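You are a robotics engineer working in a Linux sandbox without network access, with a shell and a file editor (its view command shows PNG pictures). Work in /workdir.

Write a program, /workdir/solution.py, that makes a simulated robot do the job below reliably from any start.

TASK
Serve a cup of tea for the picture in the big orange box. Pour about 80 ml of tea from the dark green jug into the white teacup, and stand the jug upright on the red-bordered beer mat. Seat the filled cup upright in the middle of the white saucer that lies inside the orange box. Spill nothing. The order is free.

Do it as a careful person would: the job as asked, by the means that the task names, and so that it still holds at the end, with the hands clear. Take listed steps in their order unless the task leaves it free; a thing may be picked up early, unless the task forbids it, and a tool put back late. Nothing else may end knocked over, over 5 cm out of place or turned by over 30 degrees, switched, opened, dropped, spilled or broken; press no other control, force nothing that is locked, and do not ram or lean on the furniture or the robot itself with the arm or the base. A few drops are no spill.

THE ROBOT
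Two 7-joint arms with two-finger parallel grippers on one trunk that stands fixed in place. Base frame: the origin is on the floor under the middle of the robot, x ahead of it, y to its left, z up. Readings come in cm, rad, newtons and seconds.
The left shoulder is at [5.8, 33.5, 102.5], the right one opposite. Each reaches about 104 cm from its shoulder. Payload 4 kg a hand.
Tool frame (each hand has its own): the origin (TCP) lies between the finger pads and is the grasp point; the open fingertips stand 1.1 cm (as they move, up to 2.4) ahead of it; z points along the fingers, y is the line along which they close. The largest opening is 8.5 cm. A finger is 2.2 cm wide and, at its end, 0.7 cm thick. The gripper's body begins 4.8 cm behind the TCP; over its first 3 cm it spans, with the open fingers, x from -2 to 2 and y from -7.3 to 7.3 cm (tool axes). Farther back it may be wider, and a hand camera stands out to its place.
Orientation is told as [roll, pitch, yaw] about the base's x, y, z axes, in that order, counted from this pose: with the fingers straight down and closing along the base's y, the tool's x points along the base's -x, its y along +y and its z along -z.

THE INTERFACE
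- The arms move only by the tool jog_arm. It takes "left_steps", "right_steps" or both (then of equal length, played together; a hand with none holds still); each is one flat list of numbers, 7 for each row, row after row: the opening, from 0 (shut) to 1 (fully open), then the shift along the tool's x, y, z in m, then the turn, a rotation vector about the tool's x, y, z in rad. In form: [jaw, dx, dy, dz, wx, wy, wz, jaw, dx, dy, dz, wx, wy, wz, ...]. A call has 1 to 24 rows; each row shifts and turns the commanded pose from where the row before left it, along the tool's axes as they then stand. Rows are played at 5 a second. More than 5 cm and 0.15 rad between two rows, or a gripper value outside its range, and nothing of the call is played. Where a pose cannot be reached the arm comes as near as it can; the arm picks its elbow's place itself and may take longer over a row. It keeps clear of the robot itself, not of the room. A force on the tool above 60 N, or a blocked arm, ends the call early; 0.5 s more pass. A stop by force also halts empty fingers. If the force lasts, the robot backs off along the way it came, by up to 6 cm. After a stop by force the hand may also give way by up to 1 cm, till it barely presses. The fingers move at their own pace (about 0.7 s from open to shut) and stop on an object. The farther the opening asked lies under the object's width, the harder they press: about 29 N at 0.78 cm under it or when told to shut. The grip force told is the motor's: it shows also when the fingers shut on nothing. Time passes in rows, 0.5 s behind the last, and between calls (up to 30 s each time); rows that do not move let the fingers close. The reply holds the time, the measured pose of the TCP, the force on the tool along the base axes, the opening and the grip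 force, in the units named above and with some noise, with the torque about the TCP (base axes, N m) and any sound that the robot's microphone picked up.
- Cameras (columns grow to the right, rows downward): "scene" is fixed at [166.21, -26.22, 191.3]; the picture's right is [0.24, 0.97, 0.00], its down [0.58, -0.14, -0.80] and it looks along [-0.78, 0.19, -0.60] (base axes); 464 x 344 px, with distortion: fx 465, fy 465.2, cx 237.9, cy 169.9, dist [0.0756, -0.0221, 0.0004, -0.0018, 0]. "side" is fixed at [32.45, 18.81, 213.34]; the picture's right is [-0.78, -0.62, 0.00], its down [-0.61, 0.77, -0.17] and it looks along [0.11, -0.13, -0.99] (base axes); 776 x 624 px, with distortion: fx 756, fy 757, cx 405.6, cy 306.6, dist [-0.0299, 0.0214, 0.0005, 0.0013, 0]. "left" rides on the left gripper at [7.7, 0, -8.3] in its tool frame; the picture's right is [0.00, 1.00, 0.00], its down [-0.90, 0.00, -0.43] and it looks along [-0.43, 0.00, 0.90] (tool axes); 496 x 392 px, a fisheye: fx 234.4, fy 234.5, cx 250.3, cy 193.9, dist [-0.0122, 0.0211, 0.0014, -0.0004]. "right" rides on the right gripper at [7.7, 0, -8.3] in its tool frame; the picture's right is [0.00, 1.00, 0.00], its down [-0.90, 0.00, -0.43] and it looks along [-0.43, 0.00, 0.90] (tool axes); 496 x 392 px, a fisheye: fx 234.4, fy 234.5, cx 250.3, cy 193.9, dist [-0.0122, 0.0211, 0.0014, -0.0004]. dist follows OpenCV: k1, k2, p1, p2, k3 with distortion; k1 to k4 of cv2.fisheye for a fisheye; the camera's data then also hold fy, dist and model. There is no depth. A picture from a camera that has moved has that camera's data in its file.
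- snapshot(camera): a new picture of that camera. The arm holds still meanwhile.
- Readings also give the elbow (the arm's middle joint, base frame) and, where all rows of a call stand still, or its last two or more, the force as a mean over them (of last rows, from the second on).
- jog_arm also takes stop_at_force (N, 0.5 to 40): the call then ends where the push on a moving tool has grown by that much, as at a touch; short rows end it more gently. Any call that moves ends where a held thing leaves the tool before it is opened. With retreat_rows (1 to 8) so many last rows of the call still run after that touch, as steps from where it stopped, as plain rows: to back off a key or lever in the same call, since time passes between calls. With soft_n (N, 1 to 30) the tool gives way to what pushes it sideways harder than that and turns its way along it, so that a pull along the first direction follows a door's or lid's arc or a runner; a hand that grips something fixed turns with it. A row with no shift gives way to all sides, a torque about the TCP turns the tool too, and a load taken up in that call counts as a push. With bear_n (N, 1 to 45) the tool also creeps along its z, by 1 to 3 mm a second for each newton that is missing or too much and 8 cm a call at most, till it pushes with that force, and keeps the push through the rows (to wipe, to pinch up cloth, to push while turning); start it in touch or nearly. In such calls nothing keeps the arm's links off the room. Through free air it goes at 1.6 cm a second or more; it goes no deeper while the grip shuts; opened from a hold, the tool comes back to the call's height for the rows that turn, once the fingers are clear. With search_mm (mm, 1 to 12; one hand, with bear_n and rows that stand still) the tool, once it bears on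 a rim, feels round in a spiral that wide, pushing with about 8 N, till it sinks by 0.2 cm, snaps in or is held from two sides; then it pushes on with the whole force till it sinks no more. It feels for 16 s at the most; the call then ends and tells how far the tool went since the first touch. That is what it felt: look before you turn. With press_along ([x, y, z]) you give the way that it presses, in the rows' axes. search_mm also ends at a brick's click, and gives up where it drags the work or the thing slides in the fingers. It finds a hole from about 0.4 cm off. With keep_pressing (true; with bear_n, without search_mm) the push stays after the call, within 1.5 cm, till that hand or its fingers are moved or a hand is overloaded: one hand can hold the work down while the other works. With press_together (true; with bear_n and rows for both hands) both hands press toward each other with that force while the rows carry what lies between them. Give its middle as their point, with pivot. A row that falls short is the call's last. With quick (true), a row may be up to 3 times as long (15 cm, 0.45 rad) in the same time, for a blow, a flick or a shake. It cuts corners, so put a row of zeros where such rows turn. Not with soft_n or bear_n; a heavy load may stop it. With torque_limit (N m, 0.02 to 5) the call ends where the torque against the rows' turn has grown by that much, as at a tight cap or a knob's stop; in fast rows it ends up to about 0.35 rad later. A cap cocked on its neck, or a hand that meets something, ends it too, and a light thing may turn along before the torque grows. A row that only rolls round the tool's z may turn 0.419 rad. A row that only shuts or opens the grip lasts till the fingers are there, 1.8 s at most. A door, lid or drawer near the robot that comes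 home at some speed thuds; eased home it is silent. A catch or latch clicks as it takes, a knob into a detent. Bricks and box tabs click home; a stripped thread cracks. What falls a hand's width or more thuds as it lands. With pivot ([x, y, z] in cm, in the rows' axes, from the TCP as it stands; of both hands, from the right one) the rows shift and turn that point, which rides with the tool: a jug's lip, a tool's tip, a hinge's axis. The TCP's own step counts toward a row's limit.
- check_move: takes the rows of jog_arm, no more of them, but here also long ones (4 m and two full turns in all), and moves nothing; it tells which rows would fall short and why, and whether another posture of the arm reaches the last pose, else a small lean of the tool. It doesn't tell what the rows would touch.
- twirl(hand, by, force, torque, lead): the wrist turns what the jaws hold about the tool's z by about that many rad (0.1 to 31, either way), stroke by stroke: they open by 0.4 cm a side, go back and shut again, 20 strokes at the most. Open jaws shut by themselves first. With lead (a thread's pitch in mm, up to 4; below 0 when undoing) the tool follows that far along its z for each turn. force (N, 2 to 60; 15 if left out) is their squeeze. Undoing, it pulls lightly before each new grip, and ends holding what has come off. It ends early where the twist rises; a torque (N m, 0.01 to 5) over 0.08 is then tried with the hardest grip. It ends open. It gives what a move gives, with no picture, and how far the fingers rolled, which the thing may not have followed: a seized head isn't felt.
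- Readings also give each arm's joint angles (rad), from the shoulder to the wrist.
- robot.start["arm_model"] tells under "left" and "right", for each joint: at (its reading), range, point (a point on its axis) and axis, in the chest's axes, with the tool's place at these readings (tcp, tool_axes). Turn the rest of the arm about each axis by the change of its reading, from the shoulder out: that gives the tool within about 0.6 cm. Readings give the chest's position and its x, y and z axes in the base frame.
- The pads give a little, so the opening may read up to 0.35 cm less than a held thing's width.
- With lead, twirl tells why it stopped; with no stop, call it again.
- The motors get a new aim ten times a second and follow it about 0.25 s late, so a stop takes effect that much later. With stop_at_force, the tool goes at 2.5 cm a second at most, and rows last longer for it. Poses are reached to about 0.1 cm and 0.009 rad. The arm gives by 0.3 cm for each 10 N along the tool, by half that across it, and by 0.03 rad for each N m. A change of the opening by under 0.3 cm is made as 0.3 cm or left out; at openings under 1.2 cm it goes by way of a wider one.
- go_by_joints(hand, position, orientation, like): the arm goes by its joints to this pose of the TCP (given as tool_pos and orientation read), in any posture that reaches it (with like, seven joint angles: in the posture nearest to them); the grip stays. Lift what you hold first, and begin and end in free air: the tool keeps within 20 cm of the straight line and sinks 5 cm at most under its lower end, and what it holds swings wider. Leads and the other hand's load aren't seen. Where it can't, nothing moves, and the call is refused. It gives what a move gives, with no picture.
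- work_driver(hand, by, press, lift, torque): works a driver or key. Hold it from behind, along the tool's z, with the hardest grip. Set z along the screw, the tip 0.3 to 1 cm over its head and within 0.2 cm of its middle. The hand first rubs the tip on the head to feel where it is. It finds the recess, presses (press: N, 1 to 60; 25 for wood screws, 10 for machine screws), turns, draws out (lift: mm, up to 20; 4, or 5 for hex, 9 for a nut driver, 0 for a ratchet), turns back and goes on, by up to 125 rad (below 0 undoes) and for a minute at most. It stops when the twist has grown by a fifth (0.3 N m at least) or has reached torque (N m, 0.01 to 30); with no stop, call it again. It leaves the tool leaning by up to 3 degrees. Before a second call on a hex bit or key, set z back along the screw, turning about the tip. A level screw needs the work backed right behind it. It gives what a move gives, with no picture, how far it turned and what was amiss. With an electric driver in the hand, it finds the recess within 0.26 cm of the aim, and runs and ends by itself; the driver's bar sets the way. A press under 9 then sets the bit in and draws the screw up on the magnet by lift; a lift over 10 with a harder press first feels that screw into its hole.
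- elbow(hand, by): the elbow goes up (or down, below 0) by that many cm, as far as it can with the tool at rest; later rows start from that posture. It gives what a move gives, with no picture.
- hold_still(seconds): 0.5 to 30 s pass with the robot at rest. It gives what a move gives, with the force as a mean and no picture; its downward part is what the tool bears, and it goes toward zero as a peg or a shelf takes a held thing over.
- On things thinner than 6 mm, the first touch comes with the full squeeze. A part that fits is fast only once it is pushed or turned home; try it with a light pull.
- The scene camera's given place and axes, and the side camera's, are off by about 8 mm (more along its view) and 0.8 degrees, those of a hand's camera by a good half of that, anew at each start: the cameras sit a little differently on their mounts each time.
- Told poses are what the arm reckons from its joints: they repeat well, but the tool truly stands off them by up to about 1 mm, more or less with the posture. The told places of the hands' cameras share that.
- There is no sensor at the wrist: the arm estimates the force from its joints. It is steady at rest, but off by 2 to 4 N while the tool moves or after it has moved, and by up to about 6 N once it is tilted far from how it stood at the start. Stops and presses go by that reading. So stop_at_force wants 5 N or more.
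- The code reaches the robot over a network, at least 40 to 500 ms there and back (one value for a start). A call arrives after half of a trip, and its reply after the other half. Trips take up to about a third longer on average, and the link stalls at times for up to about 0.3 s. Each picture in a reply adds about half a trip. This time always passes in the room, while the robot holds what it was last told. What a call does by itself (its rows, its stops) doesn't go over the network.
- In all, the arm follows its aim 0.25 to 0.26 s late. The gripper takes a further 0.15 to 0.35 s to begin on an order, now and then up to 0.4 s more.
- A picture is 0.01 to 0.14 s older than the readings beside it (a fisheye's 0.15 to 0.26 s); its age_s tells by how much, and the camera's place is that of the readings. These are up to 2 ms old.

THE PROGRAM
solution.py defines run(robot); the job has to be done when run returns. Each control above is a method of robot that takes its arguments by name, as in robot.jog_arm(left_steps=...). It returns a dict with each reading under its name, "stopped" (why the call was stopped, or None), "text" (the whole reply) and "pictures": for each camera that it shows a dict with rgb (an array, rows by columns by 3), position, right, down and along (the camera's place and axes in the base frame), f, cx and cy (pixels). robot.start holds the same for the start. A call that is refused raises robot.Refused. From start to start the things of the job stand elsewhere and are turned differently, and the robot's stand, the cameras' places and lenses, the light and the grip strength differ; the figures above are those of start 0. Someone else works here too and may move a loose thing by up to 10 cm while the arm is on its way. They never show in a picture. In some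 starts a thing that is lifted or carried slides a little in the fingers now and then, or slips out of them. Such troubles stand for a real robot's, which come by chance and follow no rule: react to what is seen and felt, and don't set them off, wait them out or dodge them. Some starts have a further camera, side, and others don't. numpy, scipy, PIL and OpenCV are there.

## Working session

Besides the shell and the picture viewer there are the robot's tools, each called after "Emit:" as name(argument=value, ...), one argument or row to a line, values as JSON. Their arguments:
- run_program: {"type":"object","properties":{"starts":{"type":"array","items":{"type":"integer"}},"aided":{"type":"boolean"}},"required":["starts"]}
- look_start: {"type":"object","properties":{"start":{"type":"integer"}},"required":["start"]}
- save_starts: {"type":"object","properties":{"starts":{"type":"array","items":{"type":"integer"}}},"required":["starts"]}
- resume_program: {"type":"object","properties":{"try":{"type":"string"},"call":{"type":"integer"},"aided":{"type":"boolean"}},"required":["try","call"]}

Start 0 reads:
time_s: 0.0
left_tool_pos: [29.12, 59.26, 121.29]
left_orientation: [0.0, 0.0, -0.002]
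left_contact_force: [0.0, 0.0, 0.0]
left_ft_torque: [0.0, 0.0, 0.0]
left_width: 8.52
left_grasp_force: 0.0
left_joint angles: [-0.382, 0.108, 0.562, 1.222, -0.059, 1.829, -2.217]
left_elbow: [10.31, 35.42, 144.3]
right_tool_pos: [35.18, -13.35, 121.3]
right_orientation: [0.0, -0.002, 0.002]
right_contact_force: [0.0, 0.0, 0.0]
right_ft_torque: [0.0, 0.0, 0.0]
right_width: 8.52
right_grasp_force: 0.0
right_joint angles: [0.525, 0.115, -0.077, 1.199, 0.01, 1.826, 2.543]
right_elbow: [10.39, -31.09, 144.29]
chest position: [-0.01, 0.0, 102.47]
chest axes: [[1.0, -0.0002, 0.0], [0.0002, 1.0, 0.0], [0.0, 0.0, 1.0]]
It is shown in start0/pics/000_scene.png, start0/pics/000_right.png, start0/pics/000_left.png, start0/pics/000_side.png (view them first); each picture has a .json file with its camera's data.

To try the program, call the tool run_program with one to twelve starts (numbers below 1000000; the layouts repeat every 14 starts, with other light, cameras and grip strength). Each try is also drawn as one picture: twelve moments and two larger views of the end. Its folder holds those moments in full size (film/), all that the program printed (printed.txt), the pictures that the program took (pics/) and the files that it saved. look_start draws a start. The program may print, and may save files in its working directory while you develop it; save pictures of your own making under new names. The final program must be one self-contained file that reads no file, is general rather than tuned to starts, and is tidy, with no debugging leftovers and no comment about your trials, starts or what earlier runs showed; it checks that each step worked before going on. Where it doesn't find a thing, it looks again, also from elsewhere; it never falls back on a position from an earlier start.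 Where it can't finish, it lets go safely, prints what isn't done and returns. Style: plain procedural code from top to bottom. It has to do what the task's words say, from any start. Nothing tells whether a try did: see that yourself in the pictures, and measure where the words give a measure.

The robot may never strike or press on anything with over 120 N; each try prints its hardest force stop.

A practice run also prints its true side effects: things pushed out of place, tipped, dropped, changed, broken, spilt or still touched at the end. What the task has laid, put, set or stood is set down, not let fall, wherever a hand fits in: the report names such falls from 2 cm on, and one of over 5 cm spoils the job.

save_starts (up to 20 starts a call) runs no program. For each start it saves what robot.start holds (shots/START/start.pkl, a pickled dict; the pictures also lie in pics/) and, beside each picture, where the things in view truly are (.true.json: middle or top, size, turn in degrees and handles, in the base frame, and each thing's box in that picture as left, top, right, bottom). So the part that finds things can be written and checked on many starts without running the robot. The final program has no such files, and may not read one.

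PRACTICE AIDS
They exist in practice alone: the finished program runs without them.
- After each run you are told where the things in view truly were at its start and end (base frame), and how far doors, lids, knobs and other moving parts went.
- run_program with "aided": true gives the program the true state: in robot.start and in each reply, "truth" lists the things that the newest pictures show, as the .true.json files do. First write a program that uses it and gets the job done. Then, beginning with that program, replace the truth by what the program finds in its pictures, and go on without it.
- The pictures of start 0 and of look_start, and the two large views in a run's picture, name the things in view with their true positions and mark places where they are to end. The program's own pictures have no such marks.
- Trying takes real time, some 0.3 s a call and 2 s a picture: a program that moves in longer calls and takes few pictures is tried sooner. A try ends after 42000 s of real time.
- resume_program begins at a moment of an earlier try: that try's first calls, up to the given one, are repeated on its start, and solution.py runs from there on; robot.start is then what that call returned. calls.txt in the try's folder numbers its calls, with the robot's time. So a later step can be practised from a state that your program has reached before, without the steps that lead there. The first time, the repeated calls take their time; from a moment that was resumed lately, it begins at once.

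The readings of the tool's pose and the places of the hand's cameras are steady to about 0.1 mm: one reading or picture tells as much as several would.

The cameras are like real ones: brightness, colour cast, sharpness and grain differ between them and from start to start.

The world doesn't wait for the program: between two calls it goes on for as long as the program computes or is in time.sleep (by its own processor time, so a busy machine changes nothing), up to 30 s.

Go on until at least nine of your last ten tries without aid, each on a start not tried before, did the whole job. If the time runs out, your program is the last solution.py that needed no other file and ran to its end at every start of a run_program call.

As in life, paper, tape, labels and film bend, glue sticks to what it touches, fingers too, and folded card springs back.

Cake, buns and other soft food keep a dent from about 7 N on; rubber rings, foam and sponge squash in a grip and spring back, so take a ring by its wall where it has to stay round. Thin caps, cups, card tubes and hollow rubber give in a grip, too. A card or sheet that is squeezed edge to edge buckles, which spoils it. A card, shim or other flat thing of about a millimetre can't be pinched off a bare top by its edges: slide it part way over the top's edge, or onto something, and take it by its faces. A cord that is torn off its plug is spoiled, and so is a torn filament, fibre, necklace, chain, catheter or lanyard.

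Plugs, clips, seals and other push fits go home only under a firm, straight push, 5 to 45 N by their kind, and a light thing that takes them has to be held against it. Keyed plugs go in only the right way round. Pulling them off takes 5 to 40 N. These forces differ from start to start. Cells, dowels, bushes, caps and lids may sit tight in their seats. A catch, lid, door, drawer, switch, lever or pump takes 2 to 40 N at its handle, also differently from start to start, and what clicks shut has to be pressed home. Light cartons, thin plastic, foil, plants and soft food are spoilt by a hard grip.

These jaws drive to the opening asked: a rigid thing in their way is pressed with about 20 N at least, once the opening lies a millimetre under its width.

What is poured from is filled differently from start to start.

```bash
cd /workdir; ls -laR . | head -60; cat start0/pics/*.json
```

```text
.:
total 16
drwxr-xr-x  4 agent agent 4096 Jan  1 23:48 .
drwxr-xr-x 22 root  root  4096 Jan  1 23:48 ..
drwxr-xr-x  2 agent agent 4096 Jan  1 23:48 pics
drwxr-xr-x  3 agent agent 4096 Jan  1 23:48 start0

./pics:
total 8
drwxr-xr-x 2 agent agent 4096 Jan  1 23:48 .
drwxr-xr-x 4 agent agent 4096 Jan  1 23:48 ..

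./start0:
total 12
drwxr-xr-x 3 agent agent 4096 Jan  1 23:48 .
drwxr-xr-x 4 agent agent 4096 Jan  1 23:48 ..
drwxr-xr-x 2 agent agent 4096 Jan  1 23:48 pics

./start0/pics:
total 1520
drwxr-xr-x 2 agent agent   4096 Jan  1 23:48 .
drwxr-xr-x 3 agent agent   4096 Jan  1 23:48 ..
-rw-r--r-- 1 agent agent    272 Jan  1  1970 000_left.json
-rw-r--r-- 1 agent agent 272278 Jan  1  1970 000_left.png
-rw-r--r-- 1 agent agent    272 Jan  1  1970 000_right.json
-rw-r--r-- 1 agent agent 297932 Jan  1  1970 000_right.png
-rw-r--r-- 1 agent agent    273 Jan  1  1970 000_scene.json
-rw-r--r-- 1 agent agent 250289 Jan  1  1970 000_scene.png
-rw-r--r-- 1 agent agent    274 Jan  1  1970 000_side.json
-rw-r--r-- 1 agent agent 702103 Jan  1  1970 000_side.png
{"position": [21.46, 59.29, 129.61], "right": [0.0013, 1.0, -0.0008], "down": [0.9024, -0.0008, 0.4308], "along": [0.4308, -0.0013, -0.9024], "f": 234.4, "cx": 250.3, "cy": 193.9, "fy": 234.5, "dist": [-0.0122, 0.0211, 0.0014, -0.0004], "model": "fisheye", "age_s": 0.256}{"position": [27.5, -13.45, 129.67], "right": [-0.0008, 1.0, -0.0009], "down": [0.9021, 0.0011, 0.4316], "along": [0.4316, -0.0005, -0.9021], "f": 234.4, "cx": 250.3, "cy": 193.9, "fy": 234.5, "dist": [-0.0122, 0.0211, 0.0014, -0.0004], "model": "fisheye", "age_s": 0.198}{"position": [166.21, -26.22, 191.3], "right": [0.2402, 0.9707, 0.0], "down": [0.5819, -0.144, -0.8004], "along": [-0.777, 0.1923, -0.5994], "f": 465.0, "cx": 237.9, "cy": 169.9, "fy": 465.2, "dist": [0.0756, -0.0221, 0.0004, -0.0018, 0], "model": "radial", "age_s": 0.041}{"position": [32.45, 18.81, 213.34], "right": [-0.7835, -0.6213, 0.0], "down": [-0.6123, 0.7722, -0.1697], "along": [0.1055, -0.133, -0.9855], "f": 756.0, "cx": 405.6, "cy": 306.6, "fy": 757.0, "dist": [-0.0299, 0.0214, 0.0005, 0.0013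, 0], "model": "radial", "age_s": 0.041}
```

View /workdir/start0/pics/000_scene.png

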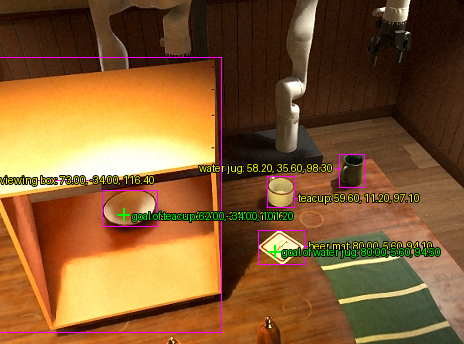

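View /workdir/start0/pics/000_side.png

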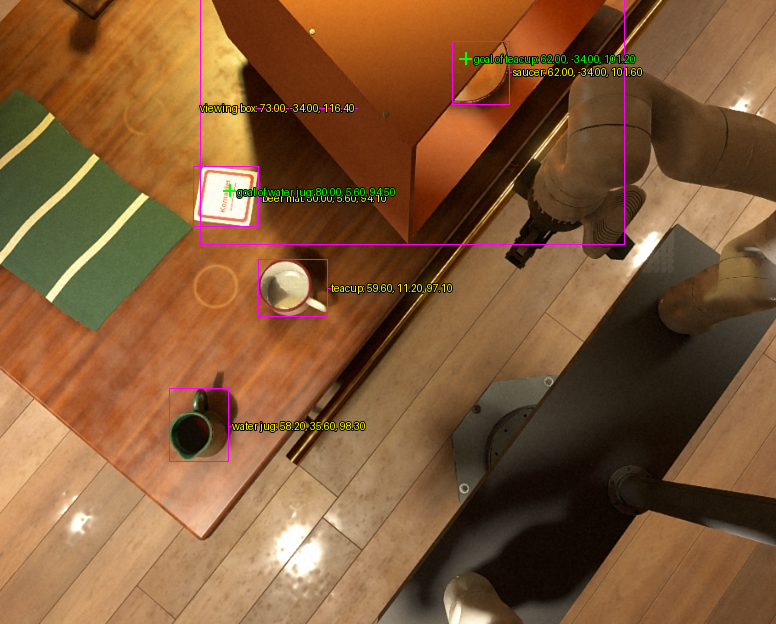

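View /workdir/start0/pics/000_left.png

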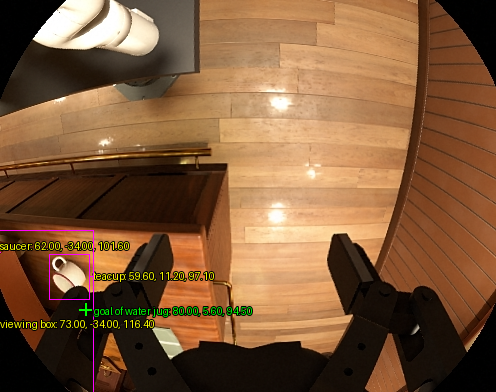

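View /workdir/start0/pics/000_right.png

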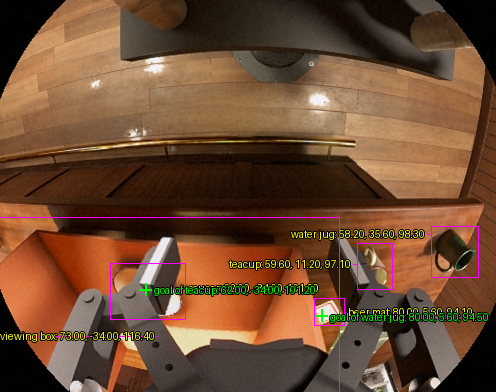

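Emit:
save_starts(
  starts=[0,1,2,3,4,5,6,7,8,9,10,11,12,13,14,15,16,17,18,19],
)

```text
shots/0: start.pkl, pics/000_scene.true.json, pics/000_right.true.json, pics/000_left.true.json, pics/000_side.true.json
shots/1: start.pkl, pics/000_scene.true.json, pics/000_right.true.json, pics/000_left.true.json, pics/000_side.true.json
start 2: the simulator could not run this start; take another
shots/3: start.pkl, pics/000_scene.true.json, pics/000_right.true.json, pics/000_left.true.json, pics/000_side.true.json
shots/4: start.pkl, pics/000_scene.true.json, pics/000_right.true.json, pics/000_left.true.json, pics/000_side.true.json
shots/5: start.pkl, pics/000_scene.true.json, pics/000_right.true.json, pics/000_left.true.json, pics/000_side.true.json
shots/6: start.pkl, pics/000_scene.true.json, pics/000_right.true.json, pics/000_left.true.json, pics/000_side.true.json
shots/7: start.pkl, pics/000_scene.true.json, pics/000_right.true.json, pics/000_left.true.json, pics/000_side.true.json
shots/8: start.pkl, pics/000_scene.true.json, pics/000_right.true.json, pics/000_left.true.json, pics/000_side.true.json
shots/9: start.pkl, pics/000_scene.true.json, pics/000_right.true.json, pics/000_left.true.json, pics/000_side.true.json
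shots/10: start.pkl, pics/000_scene.true.json, pics/000_right.true.json, pics/000_left.true.json, pics/000_side.true.json
shots/11: start.pkl, pics/000_scene.true.json, pics/000_right.true.json, pics/000_left.true.json, pics/000_side.true.json
shots/12: start.pkl, pics/000_scene.true.json, pics/000_right.true.json, pics/000_left.true.json, pics/000_side.true.json
shots/13: start.pkl, pics/000_scene.true.json, pics/000_right.true.json, pics/000_left.true.json, pics/000_side.true.json
shots/14: start.pkl, pics/000_scene.true.json, pics/000_right.true.json, pics/000_left.true.json, pics/000_side.true.json
shots/15: start.pkl, pics/000_scene.true.json, pics/000_right.true.json, pics/000_left.true.json, pics/000_side.true.json
start 16: the simulator could not run this start; take another
shots/17: start.pkl, pics/000_scene.true.json, pics/000_right.true.json, pics/000_left.true.json, pics/000_side.true.json
shots/18: start.pkl, pics/000_scene.true.json, pics/000_right.true.json, pics/000_left.true.json, pics/000_side.true.json
shots/19: start.pkl, pics/000_scene.true.json, pics/000_right.true.json, pics/000_left.true.json, pics/000_side.true.json
```

```bash
cd /workdir; ls shots/0 shots/0/pics; cat shots/0/pics/*.true.json; python3 -c "
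import pickle
d=pickle.load(open('shots/0/start.pkl','rb'))
for k,v in d.items():
    if k=='pictures':
        for c,p in v.items(): print(c,{a:(b if a!='rgb' else b.shape) for a,b in p.items()})
    else: print(k,':',v)
"; nproc; free -g; python3 -V; pip list 2>/dev/null
```

```text
shots/0:
pics
start.pkl

shots/0/pics:
000_left.json
000_left.png
000_left.true.json
000_right.json
000_right.png
000_right.true.json
000_scene.json
000_scene.png
000_scene.true.json
000_side.json
000_side.png
000_side.true.json
{"time_s": 0.0, "things": [{"name": "water jug", "centre": [58.2, 35.6, 98.3], "size": [10.5, 7.3, 8.6], "yaw": -57.0, "tilt": 0, "foot_top_z": [94.0, 102.6], "handles": [[60.6, 31.9, 99.5]]}, {"name": "teacup", "centre": [59.6, 11.2, 97.1], "size": [11.4, 8.0, 6.2], "yaw": -170.0, "tilt": 0, "foot_top_z": [94.0, 100.2], "box": [49, 254, 89, 299]}, {"name": "beer mat", "centre": [80.0, 5.6, 94.1], "size": [9.4, 9.4, 0.2], "yaw": -59.0, "tilt": 0, "foot_top_z": [94.0, 94.2]}, {"name": "saucer", "centre": [62.0, -34.0, 101.6], "size": [15.0, 14.6, 2.4], "yaw": -90.0, "tilt": 0, "foot_top_z": [100.4, 102.8], "box": [-17, 256, -10, 268]}, {"name": "viewing box", "centre": [73.0, -34.0, 116.4], "size": [57.0, 45.0, 44.9], "yaw": -90.0, "tilt": 0, "foot_top_z": [94.0, 138.9], "box": [-20, 230, 93, 415]}]}{"time_s": 0.0, "things": [{"name": "water jug", "centre": [58.2, 35.6, 98.3], "size": [10.5, 7.3, 8.6], "yaw": -57.0, "tilt": 0, "foot_top_z": [94.0, 102.6], "handles": [[60.6, 31.9, 99.5]], "box": [431, 226, 478, 277]}, {"name": "teacup", "centre": [59.6, 11.2, 97.1], "size": [11.4, 8.0, 6.2], "yaw": -170.0, "tilt": 0, "foot_top_z": [94.0, 100.2], "box": [357, 243, 392, 289]}, {"name": "beer mat", "centre": [80.0, 5.6, 94.1], "size": [9.4, 9.4, 0.2], "yaw": -59.0, "tilt":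 0, "foot_top_z": [94.0, 94.2], "box": [314, 298, 344, 325]}, {"name": "saucer", "centre": [62.0, -34.0, 101.6], "size": [15.0, 14.6, 2.4], "yaw": -90.0, "tilt": 0, "foot_top_z": [100.4, 102.8], "box": [110, 263, 185, 319]}, {"name": "viewing box", "centre": [73.0, -34.0, 116.4], "size": [57.0, 45.0, 44.9], "yaw": -90.0, "tilt": 0, "foot_top_z": [94.0, 138.9], "box": [-21, 217, 339, 458]}]}{"time_s": 0.0, "things": [{"name": "water jug", "centre": [58.2, 35.6, 98.3], "size": [10.5, 7.3, 8.6], "yaw": -57.0, "tilt": 0, "foot_top_z": [94.0, 102.6], "handles": [[60.6, 31.9, 99.5]], "box": [339, 154, 364, 187]}, {"name": "teacup", "centre": [59.6, 11.2, 97.1], "size": [11.4, 8.0, 6.2], "yaw": -170.0, "tilt": 0, "foot_top_z": [94.0, 100.2], "box": [267, 176, 294, 207]}, {"name": "beer mat", "centre": [80.0, 5.6, 94.1], "size": [9.4, 9.4, 0.2], "yaw": -59.0, "tilt": 0, "foot_top_z": [94.0, 94.2], "box": [258, 230, 304, 264]}, {"name": "saucer", "centre": [62.0, -34.0, 101.6], "size": [15.0, 14.6, 2.4], "yaw": -90.0, "tilt": 0, "foot_top_z": [100.4, 102.8], "box": [102, 190, 157, 226]}, {"name": "viewing box", "centre": [73.0, -34.0, 116.4], "size": [57.0, 45.0, 44.9], "yaw": -90.0, "tilt": 0, "foot_top_z": [94.0, 138.9], "box": [-3, 57, 221, 332]}]}{"time_s": 0.0, "things": [{"name": "water jug", "centre": [58.2, 35.6, 98.3], "size": [10.5, 7.3, 8.6], "yaw": -57.0, "tilt": 0, "foot_top_z": [94.0, 102.6], "handles": [[60.6, 31.9, 99.5]], "box": [169, 388, 228, 461]}, {"name": "teacup", "centre": [59.6, 11.2, 97.1], "size": [11.4, 8.0, 6.2], "yaw": -170.0, "tilt": 0, "foot_top_z": [94.0, 100.2], "box": [258, 259, 327, 316]}, {"name": "beer mat", "centre": [80.0, 5.6, 94.1], "size": [9.4, 9.4, 0.2], "yaw": -59.0, "tilt": 0, "foot_top_z": [94.0, 94.2], "box": [193, 166, 258, 226]},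 {"name": "saucer", "centre": [62.0, -34.0, 101.6], "size": [15.0, 14.6, 2.4], "yaw": -90.0, "tilt": 0, "foot_top_z": [100.4, 102.8], "box": [452, 41, 509, 104]}, {"name": "viewing box", "centre": [73.0, -34.0, 116.4], "size": [57.0, 45.0, 44.9], "yaw": -90.0, "tilt": 0, "foot_top_z": [94.0, 138.9], "box": [200, -26, 624, 244]}]}stopped : None
text : time_s: 0.0
left_tool_pos: [29.12, 59.26, 121.29]
left_orientation: [0.0, 0.0, -0.002]
left_contact_force: [0.0, 0.0, 0.0]
left_ft_torque: [0.0, 0.0, 0.0]
left_width: 8.52
left_grasp_force: 0.0
left_joint angles: [-0.382, 0.108, 0.562, 1.222, -0.059, 1.829, -2.217]
left_elbow: [10.31, 35.42, 144.3]
right_tool_pos: [35.18, -13.35, 121.3]
right_orientation: [0.0, -0.002, 0.002]
right_contact_force: [0.0, 0.0, 0.0]
right_ft_torque: [0.0, 0.0, 0.0]
right_width: 8.52
right_grasp_force: 0.0
right_joint angles: [0.525, 0.115, -0.077, 1.199, 0.01, 1.826, 2.543]
right_elbow: [10.39, -31.09, 144.29]
chest position: [-0.01, 0.0, 102.47]
chest axes: [[1.0, -0.0002, 0.0], [0.0002, 1.0, 0.0], [0.0, 0.0, 1.0]]
time_s : 0.0
left_tool_pos : [29.12, 59.26, 121.29]
left_orientation : [0.0, 0.0, -0.002]
left_contact_force : [0.0, 0.0, 0.0]
left_ft_torque : [0.0, 0.0, 0.0]
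left_width : 8.52
left_grasp_force : 0.0
left_joint angles : [-0.382, 0.108, 0.562, 1.222, -0.059, 1.829, -2.217]
left_elbow : [10.31, 35.42, 144.3]
right_tool_pos : [35.18, -13.35, 121.3]
right_orientation : [0.0, -0.002, 0.002]
right_contact_force : [0.0, 0.0, 0.0]
right_ft_torque : [0.0, 0.0, 0.0]
right_width : 8.52
right_grasp_force : 0.0
right_joint angles : [0.525, 0.115, -0.077, 1.199, 0.01, 1.826, 2.543]
right_elbow : [10.39, -31.09, 144.29]
chest position : [-0.01, 0.0, 102.47]
chest axes : [[1.0, -0.0002, 0.0], [0.0002, 1.0, 0.0], [0.0, 0.0, 1.0]]
scene {'position': array([166.21, -26.22, 191.3 ]), 'right': array([0.2402, 0.9707, 0.    ]), 'down': array([ 0.5819, -0.144 , -0.8004]), 'along': array([-0.777 ,  0.1923, -0.5994]), 'f': 465.0, 'cx': 237.9, 'cy': 169.9, 'fy': 465.2, 'dist': array([ 0.0756, -0.0221,  0.0004, -0.0018,  0.    ]), 'model': 'radial', 'age_s': 0.041, 'rgb': (344, 464, 3)}
right {'position': array([ 27.5 , -13.45, 129.67]), 'right': array([-8.e-04,  1.e+00, -9.e-04]), 'down': array([0.9021, 0.0011, 0.4316]), 'along': array([ 4.316e-01, -5.000e-04, -9.021e-01]), 'f': 234.4, 'cx': 250.3, 'cy': 193.9, 'fy': 234.5, 'dist': array([-0.0122,  0.0211,  0.0014, -0.0004]), 'model': 'fisheye', 'age_s': 0.198, 'rgb': (392, 496, 3)}
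left {'position': array([ 21.46,  59.29, 129.61]), 'right': array([ 1.3e-03,  1.0e+00, -8.0e-04]), 'down': array([ 9.024e-01, -8.000e-04,  4.308e-01]), 'along': array([ 0.4308, -0.0013, -0.9024]), 'f': 234.4, 'cx': 250.3, 'cy': 193.9, 'fy': 234.5, 'dist': array([-0.0122,  0.0211,  0.0014, -0.0004]), 'model': 'fisheye', 'age_s': 0.256, 'rgb': (392, 496, 3)}
side {'position': array([ 32.45,  18.81, 213.34]), 'right': array([-0.7835, -0.6213,  0.    ]), 'down': array([-0.6123,  0.7722, -0.1697]), 'along': array([ 0.1055, -0.133 , -0.9855]), 'f': 756.0, 'cx': 405.6, 'cy': 306.6, 'fy': 757.0, 'dist': array([-0.0299,  0.0214,  0.0005,  0.0013,  0.    ]), 'model': 'radial', 'age_s': 0.041, 'rgb': (624, 776, 3)}
arm_model : {'left': {'at': [-0.38188, 0.10769, 0.56112, 1.22121, -0.05934, 1.82876, -2.2157], 'range': [[-3.05433, 3.05433], [-2.19911, 2.19911], [-3.05433, 3.05433], [0.03491, 2.53073], [-3.05433, 3.05433], [-2.04204, 2.04204], [-3.05433, 3.05433]], 'point': [[6.0, 33.0, -12.84], [5.8, 33.5, 0.0], [7.66, 34.93, 20.92], [10.28, 35.4, 41.8], [22.92, 51.12, 47.07], [29.09, 59.3, 49.77], [29.11, 59.28, 33.03]], 'axis': [[0.0, 0.0, -1.0], [-0.3726, 0.928, 0.0], [0.0998, 0.0401, 0.9942], [-0.8064, 0.5885, 0.0572], [0.5818, 0.7724, 0.255], [-0.7987, 0.6017, -0.0001], [0.0, -0.0002, -1.0]], 'slides': [False, False, False, False, False, False, False], 'tcp': [29.11, 59.28, 18.82], 'tool_axes': [[-1.0, 0.0007, 0.0], [0.0007, 1.0, -0.0002], [0.0, -0.0002, -1.0]]}, 'right': {'at': [0.52604, 0.11554, -0.07645, 1.19939, 0.0096, 1.82631, 2.54347], 'range': [[-3.05433, 3.05433], [-2.19911, 2.19911], [-3.05433, 3.05433], [0.03491, 2.53073], [-3.05433, 3.05433], [-2.04204, 2.04204], [-3.05433, 3.05433]], 'point': [[6.0, -33.0, -12.84], [6.27, -33.46, 0.0], [8.69, -32.8, 20.9], [10.43, -31.05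, 41.8], [26.71, -19.15, 47.09], [35.16, -13.35, 49.77], [35.17, -13.34, 33.02]], 'axis': [[0.0, 0.0, 1.0], [-0.5021, 0.8648, 0.0], [-0.0998, -0.0579, -0.9933], [-0.5662, 0.8242, 0.0088], [-0.7986, -0.5459, -0.2533], [-0.5642, 0.8257, -0.0005], [-0.0009, 0.0001, 1.0]], 'slides': [False, False, False, False, False, False, False], 'tcp': [35.18, -13.34, 18.82], 'tool_axes': [[-1.0, -0.0013, -0.0009], [-0.0013, 1.0, -0.0001], [0.0009, -0.0001, -1.0]]}}
2
               total        used        free      shared  buff/cache   available
Mem:               3           0           3           0           0           3
Swap:              0           0           0
Python 3.13.15
```

```bash
cd /workdir; python3 -c "
import pickle,json,glob,os
for s in range(20):
    if not os.path.exists(f'shots/{s}/start.pkl'): continue
    d=pickle.load(open(f'shots/{s}/start.pkl','rb'))
    print('==',s,list(d['pictures']),d['left_tool_pos'],d['right_tool_pos'],d['chest position'],d['chest axes'][0], d['pictures']['scene']['position'],d['pictures']['scene']['rgb'].shape,d['pictures']['scene']['f'], d['pictures']['left']['rgb'].shape,d['pictures']['left']['f'],d['pictures']['left']['model'])
    t=json.load(open(f'shots/{s}/pics/000_scene.true.json'))
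    for th in t['things']:
        print('   ',{k:v for k,v in th.items() if k not in('box','tilt')})
"; python3 -c "
import numpy,scipy,cv2,PIL;print(numpy.__version__,scipy.__version__,cv2.__version__,PIL.__version__)
import matplotlib"; which gcc g++
```

```text
== 0 ['scene', 'right', 'left', 'side'] [29.12, 59.26, 121.29] [35.18, -13.35, 121.3] [-0.01, 0.0, 102.47] [1.0, -0.0002, 0.0] [166.21 -26.22 191.3 ] (344, 464, 3) 465.0 (392, 496, 3) 234.4 fisheye
    {'name': 'water jug', 'centre': [58.2, 35.6, 98.3], 'size': [10.5, 7.3, 8.6], 'yaw': -57.0, 'foot_top_z': [94.0, 102.6], 'handles': [[60.6, 31.9, 99.5]]}
    {'name': 'teacup', 'centre': [59.6, 11.2, 97.1], 'size': [11.4, 8.0, 6.2], 'yaw': -170.0, 'foot_top_z': [94.0, 100.2]}
    {'name': 'beer mat', 'centre': [80.0, 5.6, 94.1], 'size': [9.4, 9.4, 0.2], 'yaw': -59.0, 'foot_top_z': [94.0, 94.2]}
    {'name': 'saucer', 'centre': [62.0, -34.0, 101.6], 'size': [15.0, 14.6, 2.4], 'yaw': -90.0, 'foot_top_z': [100.4, 102.8]}
    {'name': 'viewing box', 'centre': [73.0, -34.0, 116.4], 'size': [57.0, 45.0, 44.9], 'yaw': -90.0, 'foot_top_z': [94.0, 138.9]}
== 1 ['scene', 'right', 'left', 'side'] [32.55, 18.83, 121.25] [27.84, -56.02, 112.9] [-0.02, -0.02, 102.46] [1.0, 0.0, 0.0] [157.66 -22.67 185.29] (344, 464, 3) 465.0 (392, 496, 3) 234.4 fisheye
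    {'name': 'water jug', 'centre': [36.6, 18.4, 98.3], 'size': [10.5, 7.3, 8.6], 'yaw': 0.0, 'foot_top_z': [94.0, 102.6], 'handles': [[41.1, 18.4, 99.5]]}
    {'name': 'teacup', 'centre': [55.2, 8.7, 97.1], 'size': [11.4, 8.0, 6.2], 'yaw': -98.0, 'foot_top_z': [94.0, 100.2]}
    {'name': 'beer mat', 'centre': [72.3, 30.0, 94.1], 'size': [9.4, 9.4, 0.2], 'yaw': -57.0, 'foot_top_z': [94.0, 94.2]}
    {'name': 'saucer', 'centre': [42.0, -35.7, 101.6], 'size': [15.0, 14.6, 2.4], 'yaw': -90.0, 'foot_top_z': [100.4, 102.8]}
    {'name': 'viewing box', 'centre': [53.0, -35.7, 116.4], 'size': [57.0, 45.0, 44.9], 'yaw': -90.0, 'foot_top_z': [94.0, 138.9]}
== 3 ['scene', 'right', 'left', 'side'] [31.46, 33.48, 121.28] [37.38, -33.56, 121.34] [0.0, -0.01, 102.49] [1.0, 0.0, 0.0] [ 35.97 -53.19 188.05] (344, 464, 3) 422.7 (392, 496, 3) 234.4 fisheye
    {'name': 'water jug', 'centre': [22.8, 38.2, 98.3], 'size': [10.5, 7.3, 8.6], 'yaw': -143.0, 'foot_top_z': [94.0, 102.6], 'handles': [[19.2, 35.5, 99.5]]}
    {'name': 'teacup', 'centre': [42.5, 24.5, 97.1], 'size': [11.4, 8.0, 6.2], 'yaw': -135.0, 'foot_top_z': [94.0, 100.2]}
    {'name': 'beer mat', 'centre': [25.2, 55.2, 94.1], 'size': [9.4, 9.4, 0.2], 'yaw': 29.0, 'foot_top_z': [94.0, 94.2]}
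    {'name': 'saucer', 'centre': [75.4, -1.9, 101.6], 'size': [15.0, 14.6, 2.4], 'yaw': -45.0, 'foot_top_z': [100.4, 102.8]}
== 4 ['scene', 'right', 'left', 'side'] [37.54, -2.47, 121.33] [30.48, -34.39, 121.26] [-0.01, 0.0, 102.48] [1.0, 0.0002, 0.0] [  82.9  -111.66  197.26] (344, 464, 3) 465.0 (392, 496, 3) 234.4 fisheye
    {'name': 'water jug', 'centre': [55.4, -15.2, 98.3], 'size': [10.5, 7.3, 8.6], 'yaw': 64.0, 'foot_top_z': [94.0, 102.6], 'handles': [[57.4, -11.2, 99.5]]}
    {'name': 'teacup', 'centre': [35.3, -24.8, 97.1], 'size': [11.4, 8.0, 6.2], 'yaw': -27.0, 'foot_top_z': [94.0, 100.2]}
    {'name': 'beer mat', 'centre': [48.2, -46.5, 94.1], 'size': [9.4, 9.4, 0.2], 'yaw': -20.0, 'foot_top_z': [94.0, 94.2]}
    {'name': 'saucer', 'centre': [7.2, -66.4, 101.6], 'size': [15.0, 14.6, 2.4], 'yaw': -135.0, 'foot_top_z': [100.4, 102.8]}
    {'name': 'viewing box', 'centre': [14.9, -74.2, 116.4], 'size': [57.0, 45.0, 44.9], 'yaw': -135.0, 'foot_top_z': [94.0, 138.9]}
== 5 ['scene', 'right', 'left', 'side'] [32.03, 56.47, 121.31] [34.84, -14.22, 121.27] [-0.01, 0.0, 102.48] [1.0, -0.0002, 0.0] [129.96 -53.23 168.85] (344, 464, 3) 458.8 (392, 496, 3) 234.4 fisheye
    {'name': 'water jug', 'centre': [62.0, 28.9, 98.3], 'size': [10.5, 7.3, 8.6], 'yaw': 136.0, 'foot_top_z': [94.0, 102.6], 'handles': [[58.8, 32.0, 99.5]]}
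    {'name': 'teacup', 'centre': [52.3, 4.9, 97.1], 'size': [11.4, 8.0, 6.2], 'yaw': -157.0, 'foot_top_z': [94.0, 100.2]}
    {'name': 'beer mat', 'centre': [83.2, 0.1, 94.1], 'size': [9.4, 9.4, 0.2], 'yaw': -85.0, 'foot_top_z': [94.0, 94.2]}
    {'name': 'saucer', 'centre': [57.0, -45.8, 101.6], 'size': [15.0, 14.6, 2.4], 'yaw': -90.0, 'foot_top_z': [100.4, 102.8]}
== 6 ['scene', 'right', 'left', 'side'] [25.83, 27.3, 127.09] [37.34, 4.67, 121.38] [0.01, 0.01, 102.46] [1.0, 0.0, 0.0] [ 55.97 -43.84 173.37] (344, 464, 3) 422.2 (392, 496, 3) 234.4 fisheye
    {'name': 'water jug', 'centre': [24.2, 66.9, 98.3], 'size': [10.5, 7.3, 8.6], 'yaw': -153.0, 'foot_top_z': [94.0, 102.6], 'handles': [[20.2, 64.9, 99.5]]}
    {'name': 'teacup', 'centre': [41.8, 32.3, 97.1], 'size': [11.4, 8.0, 6.2], 'yaw': -135.0, 'foot_top_z': [94.0, 100.2]}
    {'name': 'beer mat', 'centre': [31.8, 60.2, 94.1], 'size': [9.4, 9.4, 0.2], 'yaw': -42.0, 'foot_top_z': [94.0, 94.2]}
    {'name': 'saucer', 'centre': [74.7, 5.9, 101.6], 'size': [15.0, 14.6, 2.4], 'yaw': -45.0, 'foot_top_z': [100.4, 102.8]}
== 7 ['scene', 'right', 'left', 'side'] [28.48, 59.87, 121.29] [35.24, -13.24, 121.27] [-0.0, 0.02, 102.47] [1.0, -0.0002, 0.0] [122.18 -24.75 162.52] (344, 464, 3) 383.1 (392, 496, 3) 234.4 fisheye
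    {'name': 'water jug', 'centre': [64.5, 39.2, 98.3], 'size': [10.5, 7.3, 8.6], 'yaw': -154.0, 'foot_top_z': [94.0, 102.6], 'handles': [[60.4, 37.2, 99.5]]}
    {'name': 'teacup', 'centre': [45.8, 7.9, 97.1], 'size': [11.4, 8.0, 6.2], 'yaw': -56.0, 'foot_top_z': [94.0, 100.2]}
    {'name': 'beer mat', 'centre': [61.2, 7.9, 94.1], 'size': [9.4, 9.4, 0.2], 'yaw': -138.0, 'foot_top_z': [94.0, 94.2]}
    {'name': 'saucer', 'centre': [52.0, -32.1, 101.6], 'size': [15.0, 14.6, 2.4], 'yaw': -90.0, 'foot_top_z': [100.4, 102.8]}
    {'name': 'viewing box', 'centre': [63.0, -32.1, 116.4], 'size': [57.0, 45.0, 44.9], 'yaw': -90.0, 'foot_top_z': [94.0, 138.9]}
== 8 ['scene', 'right', 'left', 'side'] [29.97, 45.33, 121.31] [37.31, 4.57, 121.35] [0.02, -0.01, 102.46] [1.0, 0.0, 0.0] [-46.09  53.48 213.09] (344, 464, 3) 465.0 (392, 496, 3) 234.4 fisheye
    {'name': 'water jug', 'centre': [19.9, 46.2, 98.3], 'size': [10.5, 7.3, 8.6], 'yaw': 154.0, 'foot_top_z': [94.0, 102.6], 'handles': [[15.9, 48.2, 99.5]]}
    {'name': 'teacup', 'centre': [38.0, 49.8, 97.1], 'size': [11.4, 8.0, 6.2], 'yaw': -135.0, 'foot_top_z': [94.0, 100.2]}
    {'name': 'beer mat', 'centre': [18.0, 67.5, 94.1], 'size': [9.4, 9.4, 0.2], 'yaw': 5.0, 'foot_top_z': [94.0, 94.2]}
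    {'name': 'saucer', 'centre': [68.9, 11.7, 101.6], 'size': [15.0, 14.6, 2.4], 'yaw': -45.0, 'foot_top_z': [100.4, 102.8]}
    {'name': 'viewing box', 'centre': [76.7, 19.5, 116.4], 'size': [57.0, 45.0, 44.9], 'yaw': -45.0, 'foot_top_z': [94.0, 138.9]}
== 9 ['scene', 'right', 'left', 'side'] [26.06, 27.14, 121.29] [37.43, 4.45, 121.35] [0.01, 0.0, 102.48] [1.0, 0.0, 0.0] [149.85 143.93 195.88] (344, 464, 3) 465.0 (392, 496, 3) 234.4 fisheye
    {'name': 'water jug', 'centre': [18.6, 63.2, 98.3], 'size': [10.5, 7.3, 8.6], 'yaw': -159.0, 'foot_top_z': [94.0, 102.6], 'handles': [[14.4, 61.6, 99.5]]}
    {'name': 'teacup', 'centre': [34.2, 48.5, 97.1], 'size': [11.4, 8.0, 6.2], 'yaw': -163.0, 'foot_top_z': [94.0, 100.2]}
    {'name': 'beer mat', 'centre': [34.4, 89.4, 94.1], 'size': [9.4, 9.4, 0.2], 'yaw': 29.0, 'foot_top_z': [94.0, 94.2]}
    {'name': 'saucer', 'centre': [58.7, 21.9, 101.6], 'size': [15.0, 14.6, 2.4], 'yaw': -45.0, 'foot_top_z': [100.4, 102.8]}
    {'name': 'viewing box', 'centre': [66.5, 29.7, 116.4], 'size': [57.0, 45.0, 44.9], 'yaw': -45.0, 'foot_top_z': [94.0, 138.9]}
== 10 ['scene', 'right', 'left', 'side'] [26.85, 61.17, 124.62] [37.08, -6.07, 121.28] [-0.0, 0.01, 102.49] [1.0, -0.0002, 0.0] [171.6    2.46 181.11] (344, 464, 3) 465.0 (392, 496, 3) 234.4 fisheye
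    {'name': 'water jug', 'centre': [71.9, 45.1, 98.3], 'size': [10.5, 7.3, 8.6], 'yaw': 168.0, 'foot_top_z': [94.0, 102.6], 'handles': [[67.5, 46.0, 99.5]]}
    {'name': 'teacup', 'centre': [53.3, 13.6, 97.1], 'size': [11.4, 8.0, 6.2], 'yaw': 22.0, 'foot_top_z': [94.0, 100.2]}
    {'name': 'beer mat', 'centre': [74.8, 16.5, 94.1], 'size': [9.4, 9.4, 0.2], 'yaw': 83.0, 'foot_top_z': [94.0, 94.2]}
    {'name': 'saucer', 'centre': [58.2, -30.0, 101.6], 'size': [15.0, 14.6, 2.4], 'yaw': -90.0, 'foot_top_z': [100.4, 102.8]}
    {'name': 'viewing box', 'centre': [69.2, -30.0, 116.4], 'size': [57.0, 45.0, 44.9], 'yaw': -90.0, 'foot_top_z': [94.0, 138.9]}
== 11 ['scene', 'right', 'left', 'side'] [33.88, 16.16, 123.54] [27.93, -56.01, 112.92] [-0.01, 0.0, 102.48] [1.0, 0.0, 0.0] [155.31 -36.57 224.49] (344, 464, 3) 465.0 (392, 496, 3) 234.4 fisheye
    {'name': 'water jug', 'centre': [58.0, 14.7, 98.3], 'size': [10.5, 7.3, 8.6], 'yaw': -168.0, 'foot_top_z': [94.0, 102.6], 'handles': [[53.6, 13.7, 99.5]]}
    {'name': 'teacup', 'centre': [41.1, 3.9, 97.1], 'size': [11.4, 8.0, 6.2], 'yaw': -77.0, 'foot_top_z': [94.0, 100.2]}
    {'name': 'beer mat', 'centre': [55.6, 3.6, 94.1], 'size': [9.4, 9.4, 0.2], 'yaw': -29.0, 'foot_top_z': [94.0, 94.2]}
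    {'name': 'saucer', 'centre': [45.8, -35.0, 101.6], 'size': [15.0, 14.6, 2.4], 'yaw': -90.0, 'foot_top_z': [100.4, 102.8]}
    {'name': 'viewing box', 'centre': [56.8, -35.0, 116.4], 'size': [57.0, 45.0, 44.9], 'yaw': -90.0, 'foot_top_z': [94.0, 138.9]}
== 12 ['scene', 'right', 'left', 'side'] [7.23, 67.59, 121.38] [37.52, 3.05, 121.3] [0.02, -0.02, 102.47] [1.0, 0.0, 0.0] [-34.06  37.89 175.3 ] (344, 464, 3) 372.3 (392, 496, 3) 234.4 fisheye
    {'name': 'water jug', 'centre': [11.0, 58.0, 98.3], 'size': [10.5, 7.3, 8.6], 'yaw': 143.0, 'foot_top_z': [94.0, 102.6], 'handles': [[7.4, 60.7, 99.5]]}
    {'name': 'teacup', 'centre': [41.7, 51.9, 97.1], 'size': [11.4, 8.0, 6.2], 'yaw': -129.0, 'foot_top_z': [94.0, 100.2]}
    {'name': 'beer mat', 'centre': [25.6, 59.8, 94.1], 'size': [9.4, 9.4, 0.2], 'yaw': -117.0, 'foot_top_z': [94.0, 94.2]}
    {'name': 'saucer', 'centre': [68.0, 5.6, 101.6], 'size': [15.0, 14.6, 2.4], 'yaw': -45.0, 'foot_top_z': [100.4, 102.8]}
    {'name': 'viewing box', 'centre': [75.7, 13.4, 116.4], 'size': [57.0, 45.0, 44.9], 'yaw': -45.0, 'foot_top_z': [94.0, 138.9]}
== 13 ['scene', 'right', 'left', 'side'] [36.94, -7.29, 121.29] [30.69, -34.2, 125.31] [-0.01, -0.01, 102.48] [1.0, 0.0002, 0.0] [ 106.64 -145.28  214.94] (344, 464, 3) 465.0 (392, 496, 3) 234.4 fisheye
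    {'name': 'water jug', 'centre': [55.2, -5.1, 98.3], 'size': [10.5, 7.3, 8.6], 'yaw': -91.0, 'foot_top_z': [94.0, 102.6], 'handles': [[55.1, -9.6, 99.5]]}
    {'name': 'teacup', 'centre': [37.7, -38.2, 97.1], 'size': [11.4, 8.0, 6.2], 'yaw': -66.0, 'foot_top_z': [94.0, 100.2]}
    {'name': 'beer mat', 'centre': [61.9, -25.5, 94.1], 'size': [9.4, 9.4, 0.2], 'yaw': -65.0, 'foot_top_z': [94.0, 94.2]}
    {'name': 'saucer', 'centre': [5.3, -68.2, 101.6], 'size': [15.0, 14.6, 2.4], 'yaw': -135.0, 'foot_top_z': [100.4, 102.8]}
== 14 ['scene', 'right', 'left', 'side'] [29.31, 59.14, 121.3] [35.8, -11.68, 121.36] [-0.01, -0.0, 102.48] [1.0, -0.0002, 0.0] [  6.96  62.07 185.51] (344, 464, 3) 465.0 (392, 496, 3) 234.4 fisheye
    {'name': 'water jug', 'centre': [58.2, 35.6, 98.3], 'size': [10.5, 7.3, 8.6], 'yaw': -57.0, 'foot_top_z': [94.0, 102.6], 'handles': [[60.6, 31.9, 99.5]]}
    {'name': 'teacup', 'centre': [59.6, 11.2, 97.1], 'size': [11.4, 8.0, 6.2], 'yaw': -170.0, 'foot_top_z': [94.0, 100.2]}
    {'name': 'beer mat', 'centre': [80.0, 5.6, 94.1], 'size': [9.4, 9.4, 0.2], 'yaw': -59.0, 'foot_top_z': [94.0, 94.2]}
    {'name': 'saucer', 'centre': [62.0, -34.0, 101.6], 'size': [15.0, 14.6, 2.4], 'yaw': -90.0, 'foot_top_z': [100.4, 102.8]}
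    {'name': 'viewing box', 'centre': [73.0, -34.0, 116.4], 'size': [57.0, 45.0, 44.9], 'yaw': -90.0, 'foot_top_z': [94.0, 138.9]}
== 15 ['scene', 'right', 'left', 'side'] [34.16, 15.62, 121.32] [27.82, -56.03, 112.97] [0.0, -0.0, 102.48] [1.0, 0.0, 0.0] [117.18 -42.1  173.55] (344, 464, 3) 433.0 (392, 496, 3) 234.4 fisheye
    {'name': 'water jug', 'centre': [36.6, 18.4, 98.3], 'size': [10.5, 7.3, 8.6], 'yaw': 0.0, 'foot_top_z': [94.0, 102.6], 'handles': [[41.1, 18.4, 99.5]]}
    {'name': 'teacup', 'centre': [55.2, 8.7, 97.1], 'size': [11.4, 8.0, 6.2], 'yaw': -98.0, 'foot_top_z': [94.0, 100.2]}
    {'name': 'beer mat', 'centre': [72.3, 30.0, 94.1], 'size': [9.4, 9.4, 0.2], 'yaw': -57.0, 'foot_top_z': [94.0, 94.2]}
    {'name': 'saucer', 'centre': [42.0, -35.7, 101.6], 'size': [15.0, 14.6, 2.4], 'yaw': -90.0, 'foot_top_z': [100.4, 102.8]}
    {'name': 'viewing box', 'centre': [53.0, -35.7, 116.4], 'size': [57.0, 45.0, 44.9], 'yaw': -90.0, 'foot_top_z': [94.0, 138.9]}
== 17 ['scene', 'right', 'left', 'side'] [30.9, 34.17, 121.32] [37.4, -33.52, 121.33] [-0.01, -0.01, 102.49] [1.0, 0.0, 0.0] [ 21.43 -75.78 213.79] (344, 464, 3) 465.0 (392, 496, 3) 234.4 fisheye
    {'name': 'water jug', 'centre': [22.8, 38.2, 98.3], 'size': [10.5, 7.3, 8.6], 'yaw': -143.0, 'foot_top_z': [94.0, 102.6], 'handles': [[19.2, 35.5, 99.5]]}
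    {'name': 'teacup', 'centre': [42.5, 24.5, 97.1], 'size': [11.4, 8.0, 6.2], 'yaw': -135.0, 'foot_top_z': [94.0, 100.2]}
    {'name': 'beer mat', 'centre': [25.2, 55.2, 94.1], 'size': [9.4, 9.4, 0.2], 'yaw': 29.0, 'foot_top_z': [94.0, 94.2]}
    {'name': 'saucer', 'centre': [75.4, -1.9, 101.6], 'size': [15.0, 14.6, 2.4], 'yaw': -45.0, 'foot_top_z': [100.4, 102.8]}
== 18 ['scene', 'right', 'left', 'side'] [37.6, -1.4, 121.32] [31.89, -33.14, 121.35] [0.01, -0.02, 102.49] [1.0, 0.0002, 0.0] [ 111.81 -101.9   178.53] (344, 464, 3) 465.0 (392, 496, 3) 234.4 fisheye
    {'name': 'water jug', 'centre': [55.4, -15.2, 98.3], 'size': [10.5, 7.3, 8.6], 'yaw': 64.0, 'foot_top_z': [94.0, 102.6], 'handles': [[57.4, -11.2, 99.5]]}
    {'name': 'teacup', 'centre': [35.3, -24.8, 97.1], 'size': [11.4, 8.0, 6.2], 'yaw': -27.0, 'foot_top_z': [94.0, 100.2]}
    {'name': 'beer mat', 'centre': [48.2, -46.5, 94.1], 'size': [9.4, 9.4, 0.2], 'yaw': -20.0, 'foot_top_z': [94.0, 94.2]}
    {'name': 'saucer', 'centre': [7.2, -66.4, 101.6], 'size': [15.0, 14.6, 2.4], 'yaw': -135.0, 'foot_top_z': [100.4, 102.8]}
    {'name': 'viewing box', 'centre': [14.9, -74.2, 116.4], 'size': [57.0, 45.0, 44.9], 'yaw': -135.0, 'foot_top_z': [94.0, 138.9]}
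== 19 ['scene', 'right', 'left', 'side'] [31.93, 56.43, 121.34] [33.18, -17.83, 121.28] [-0.0, -0.02, 102.46] [1.0, 0.0, 0.0] [165.9  -32.17 198.02] (344, 464, 3) 465.0 (392, 496, 3) 234.4 fisheye
    {'name': 'water jug', 'centre': [62.0, 28.9, 98.3], 'size': [10.5, 7.3, 8.6], 'yaw': 136.0, 'foot_top_z': [94.0, 102.6], 'handles': [[58.8, 32.0, 99.5]]}
    {'name': 'teacup', 'centre': [52.3, 5.0, 97.1], 'size': [11.4, 8.0, 6.2], 'yaw': -157.0, 'foot_top_z': [94.0, 100.2]}
    {'name': 'beer mat', 'centre': [83.2, 0.1, 94.1], 'size': [9.4, 9.4, 0.2], 'yaw': -85.0, 'foot_top_z': [94.0, 94.2]}
    {'name': 'saucer', 'centre': [57.0, -45.8, 101.6], 'size': [15.0, 14.6, 2.4], 'yaw': -90.0, 'foot_top_z': [100.4, 102.8]}
    {'name': 'viewing box', 'centre': [68.0, -45.8, 116.4], 'size': [57.0, 45.0, 44.9], 'yaw': -90.0, 'foot_top_z': [94.0, 138.9]}
2.3.5 1.16.1 4.12.0 12.3.0Traceback (most recent call last):
  File "<string>", line 3, in <module>
    import matplotlib
ModuleNotFoundError: No module named 'matplotlib'
which: no gcc in (/usr/local/sbin:/usr/local/bin:/usr/sbin:/usr/bin:/sbin:/bin)
which: no g++ in (/usr/local/sbin:/usr/local/bin:/usr/sbin:/usr/bin:/sbin:/bin)
```

```bash
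cd /workdir; mkdir -p my; cat > mont.py <<'E'
import sys,cv2,numpy as np
def mont(ims,cols,size=None,labels=None):
    if size is None: size=(max(i.shape[1] for i in ims),max(i.shape[0] for i in ims))
    rows=(len(ims)+cols-1)//cols
    M=np.zeros((rows*size[1],cols*size[0],3),np.uint8)
    for k,i in enumerate(ims):
        s=min(size[0]/i.shape[1],size[1]/i.shape[0])
        j=cv2.resize(i,(int(i.shape[1]*s),int(i.shape[0]*s)),interpolation=cv2.INTER_AREA if s<1 else cv2.INTER_CUBIC).copy()
        if labels: cv2.putText(j,str(labels[k]),(3,16),0,0.55,(0,255,255),2)
        r,c=divmod(k,cols); M[r*size[1]:r*size[1]+j.shape[0],c*size[0]:c*size[0]+j.shape[1]]=j
    return M
if __name__=='__main__':
    out,cols,w,h=sys.argv[1],*map(int,sys.argv[2:5])
    fs=sys.argv[5:]
    cv2.imwrite(out,mont([cv2.imread(f) for f in fs],cols,(w,h),[f[-28:] for f in fs]))
E
python3 mont.py my/a.png 3 600 450 shots/{0,1,3,4,5,6,7,8,9}/pics/000_scene.png
python3 mont.py my/b.png 3 600 450 shots/{10,11,12,13,14,15,17,18,19}/pics/000_scene.png
```

```text
(no output)
```

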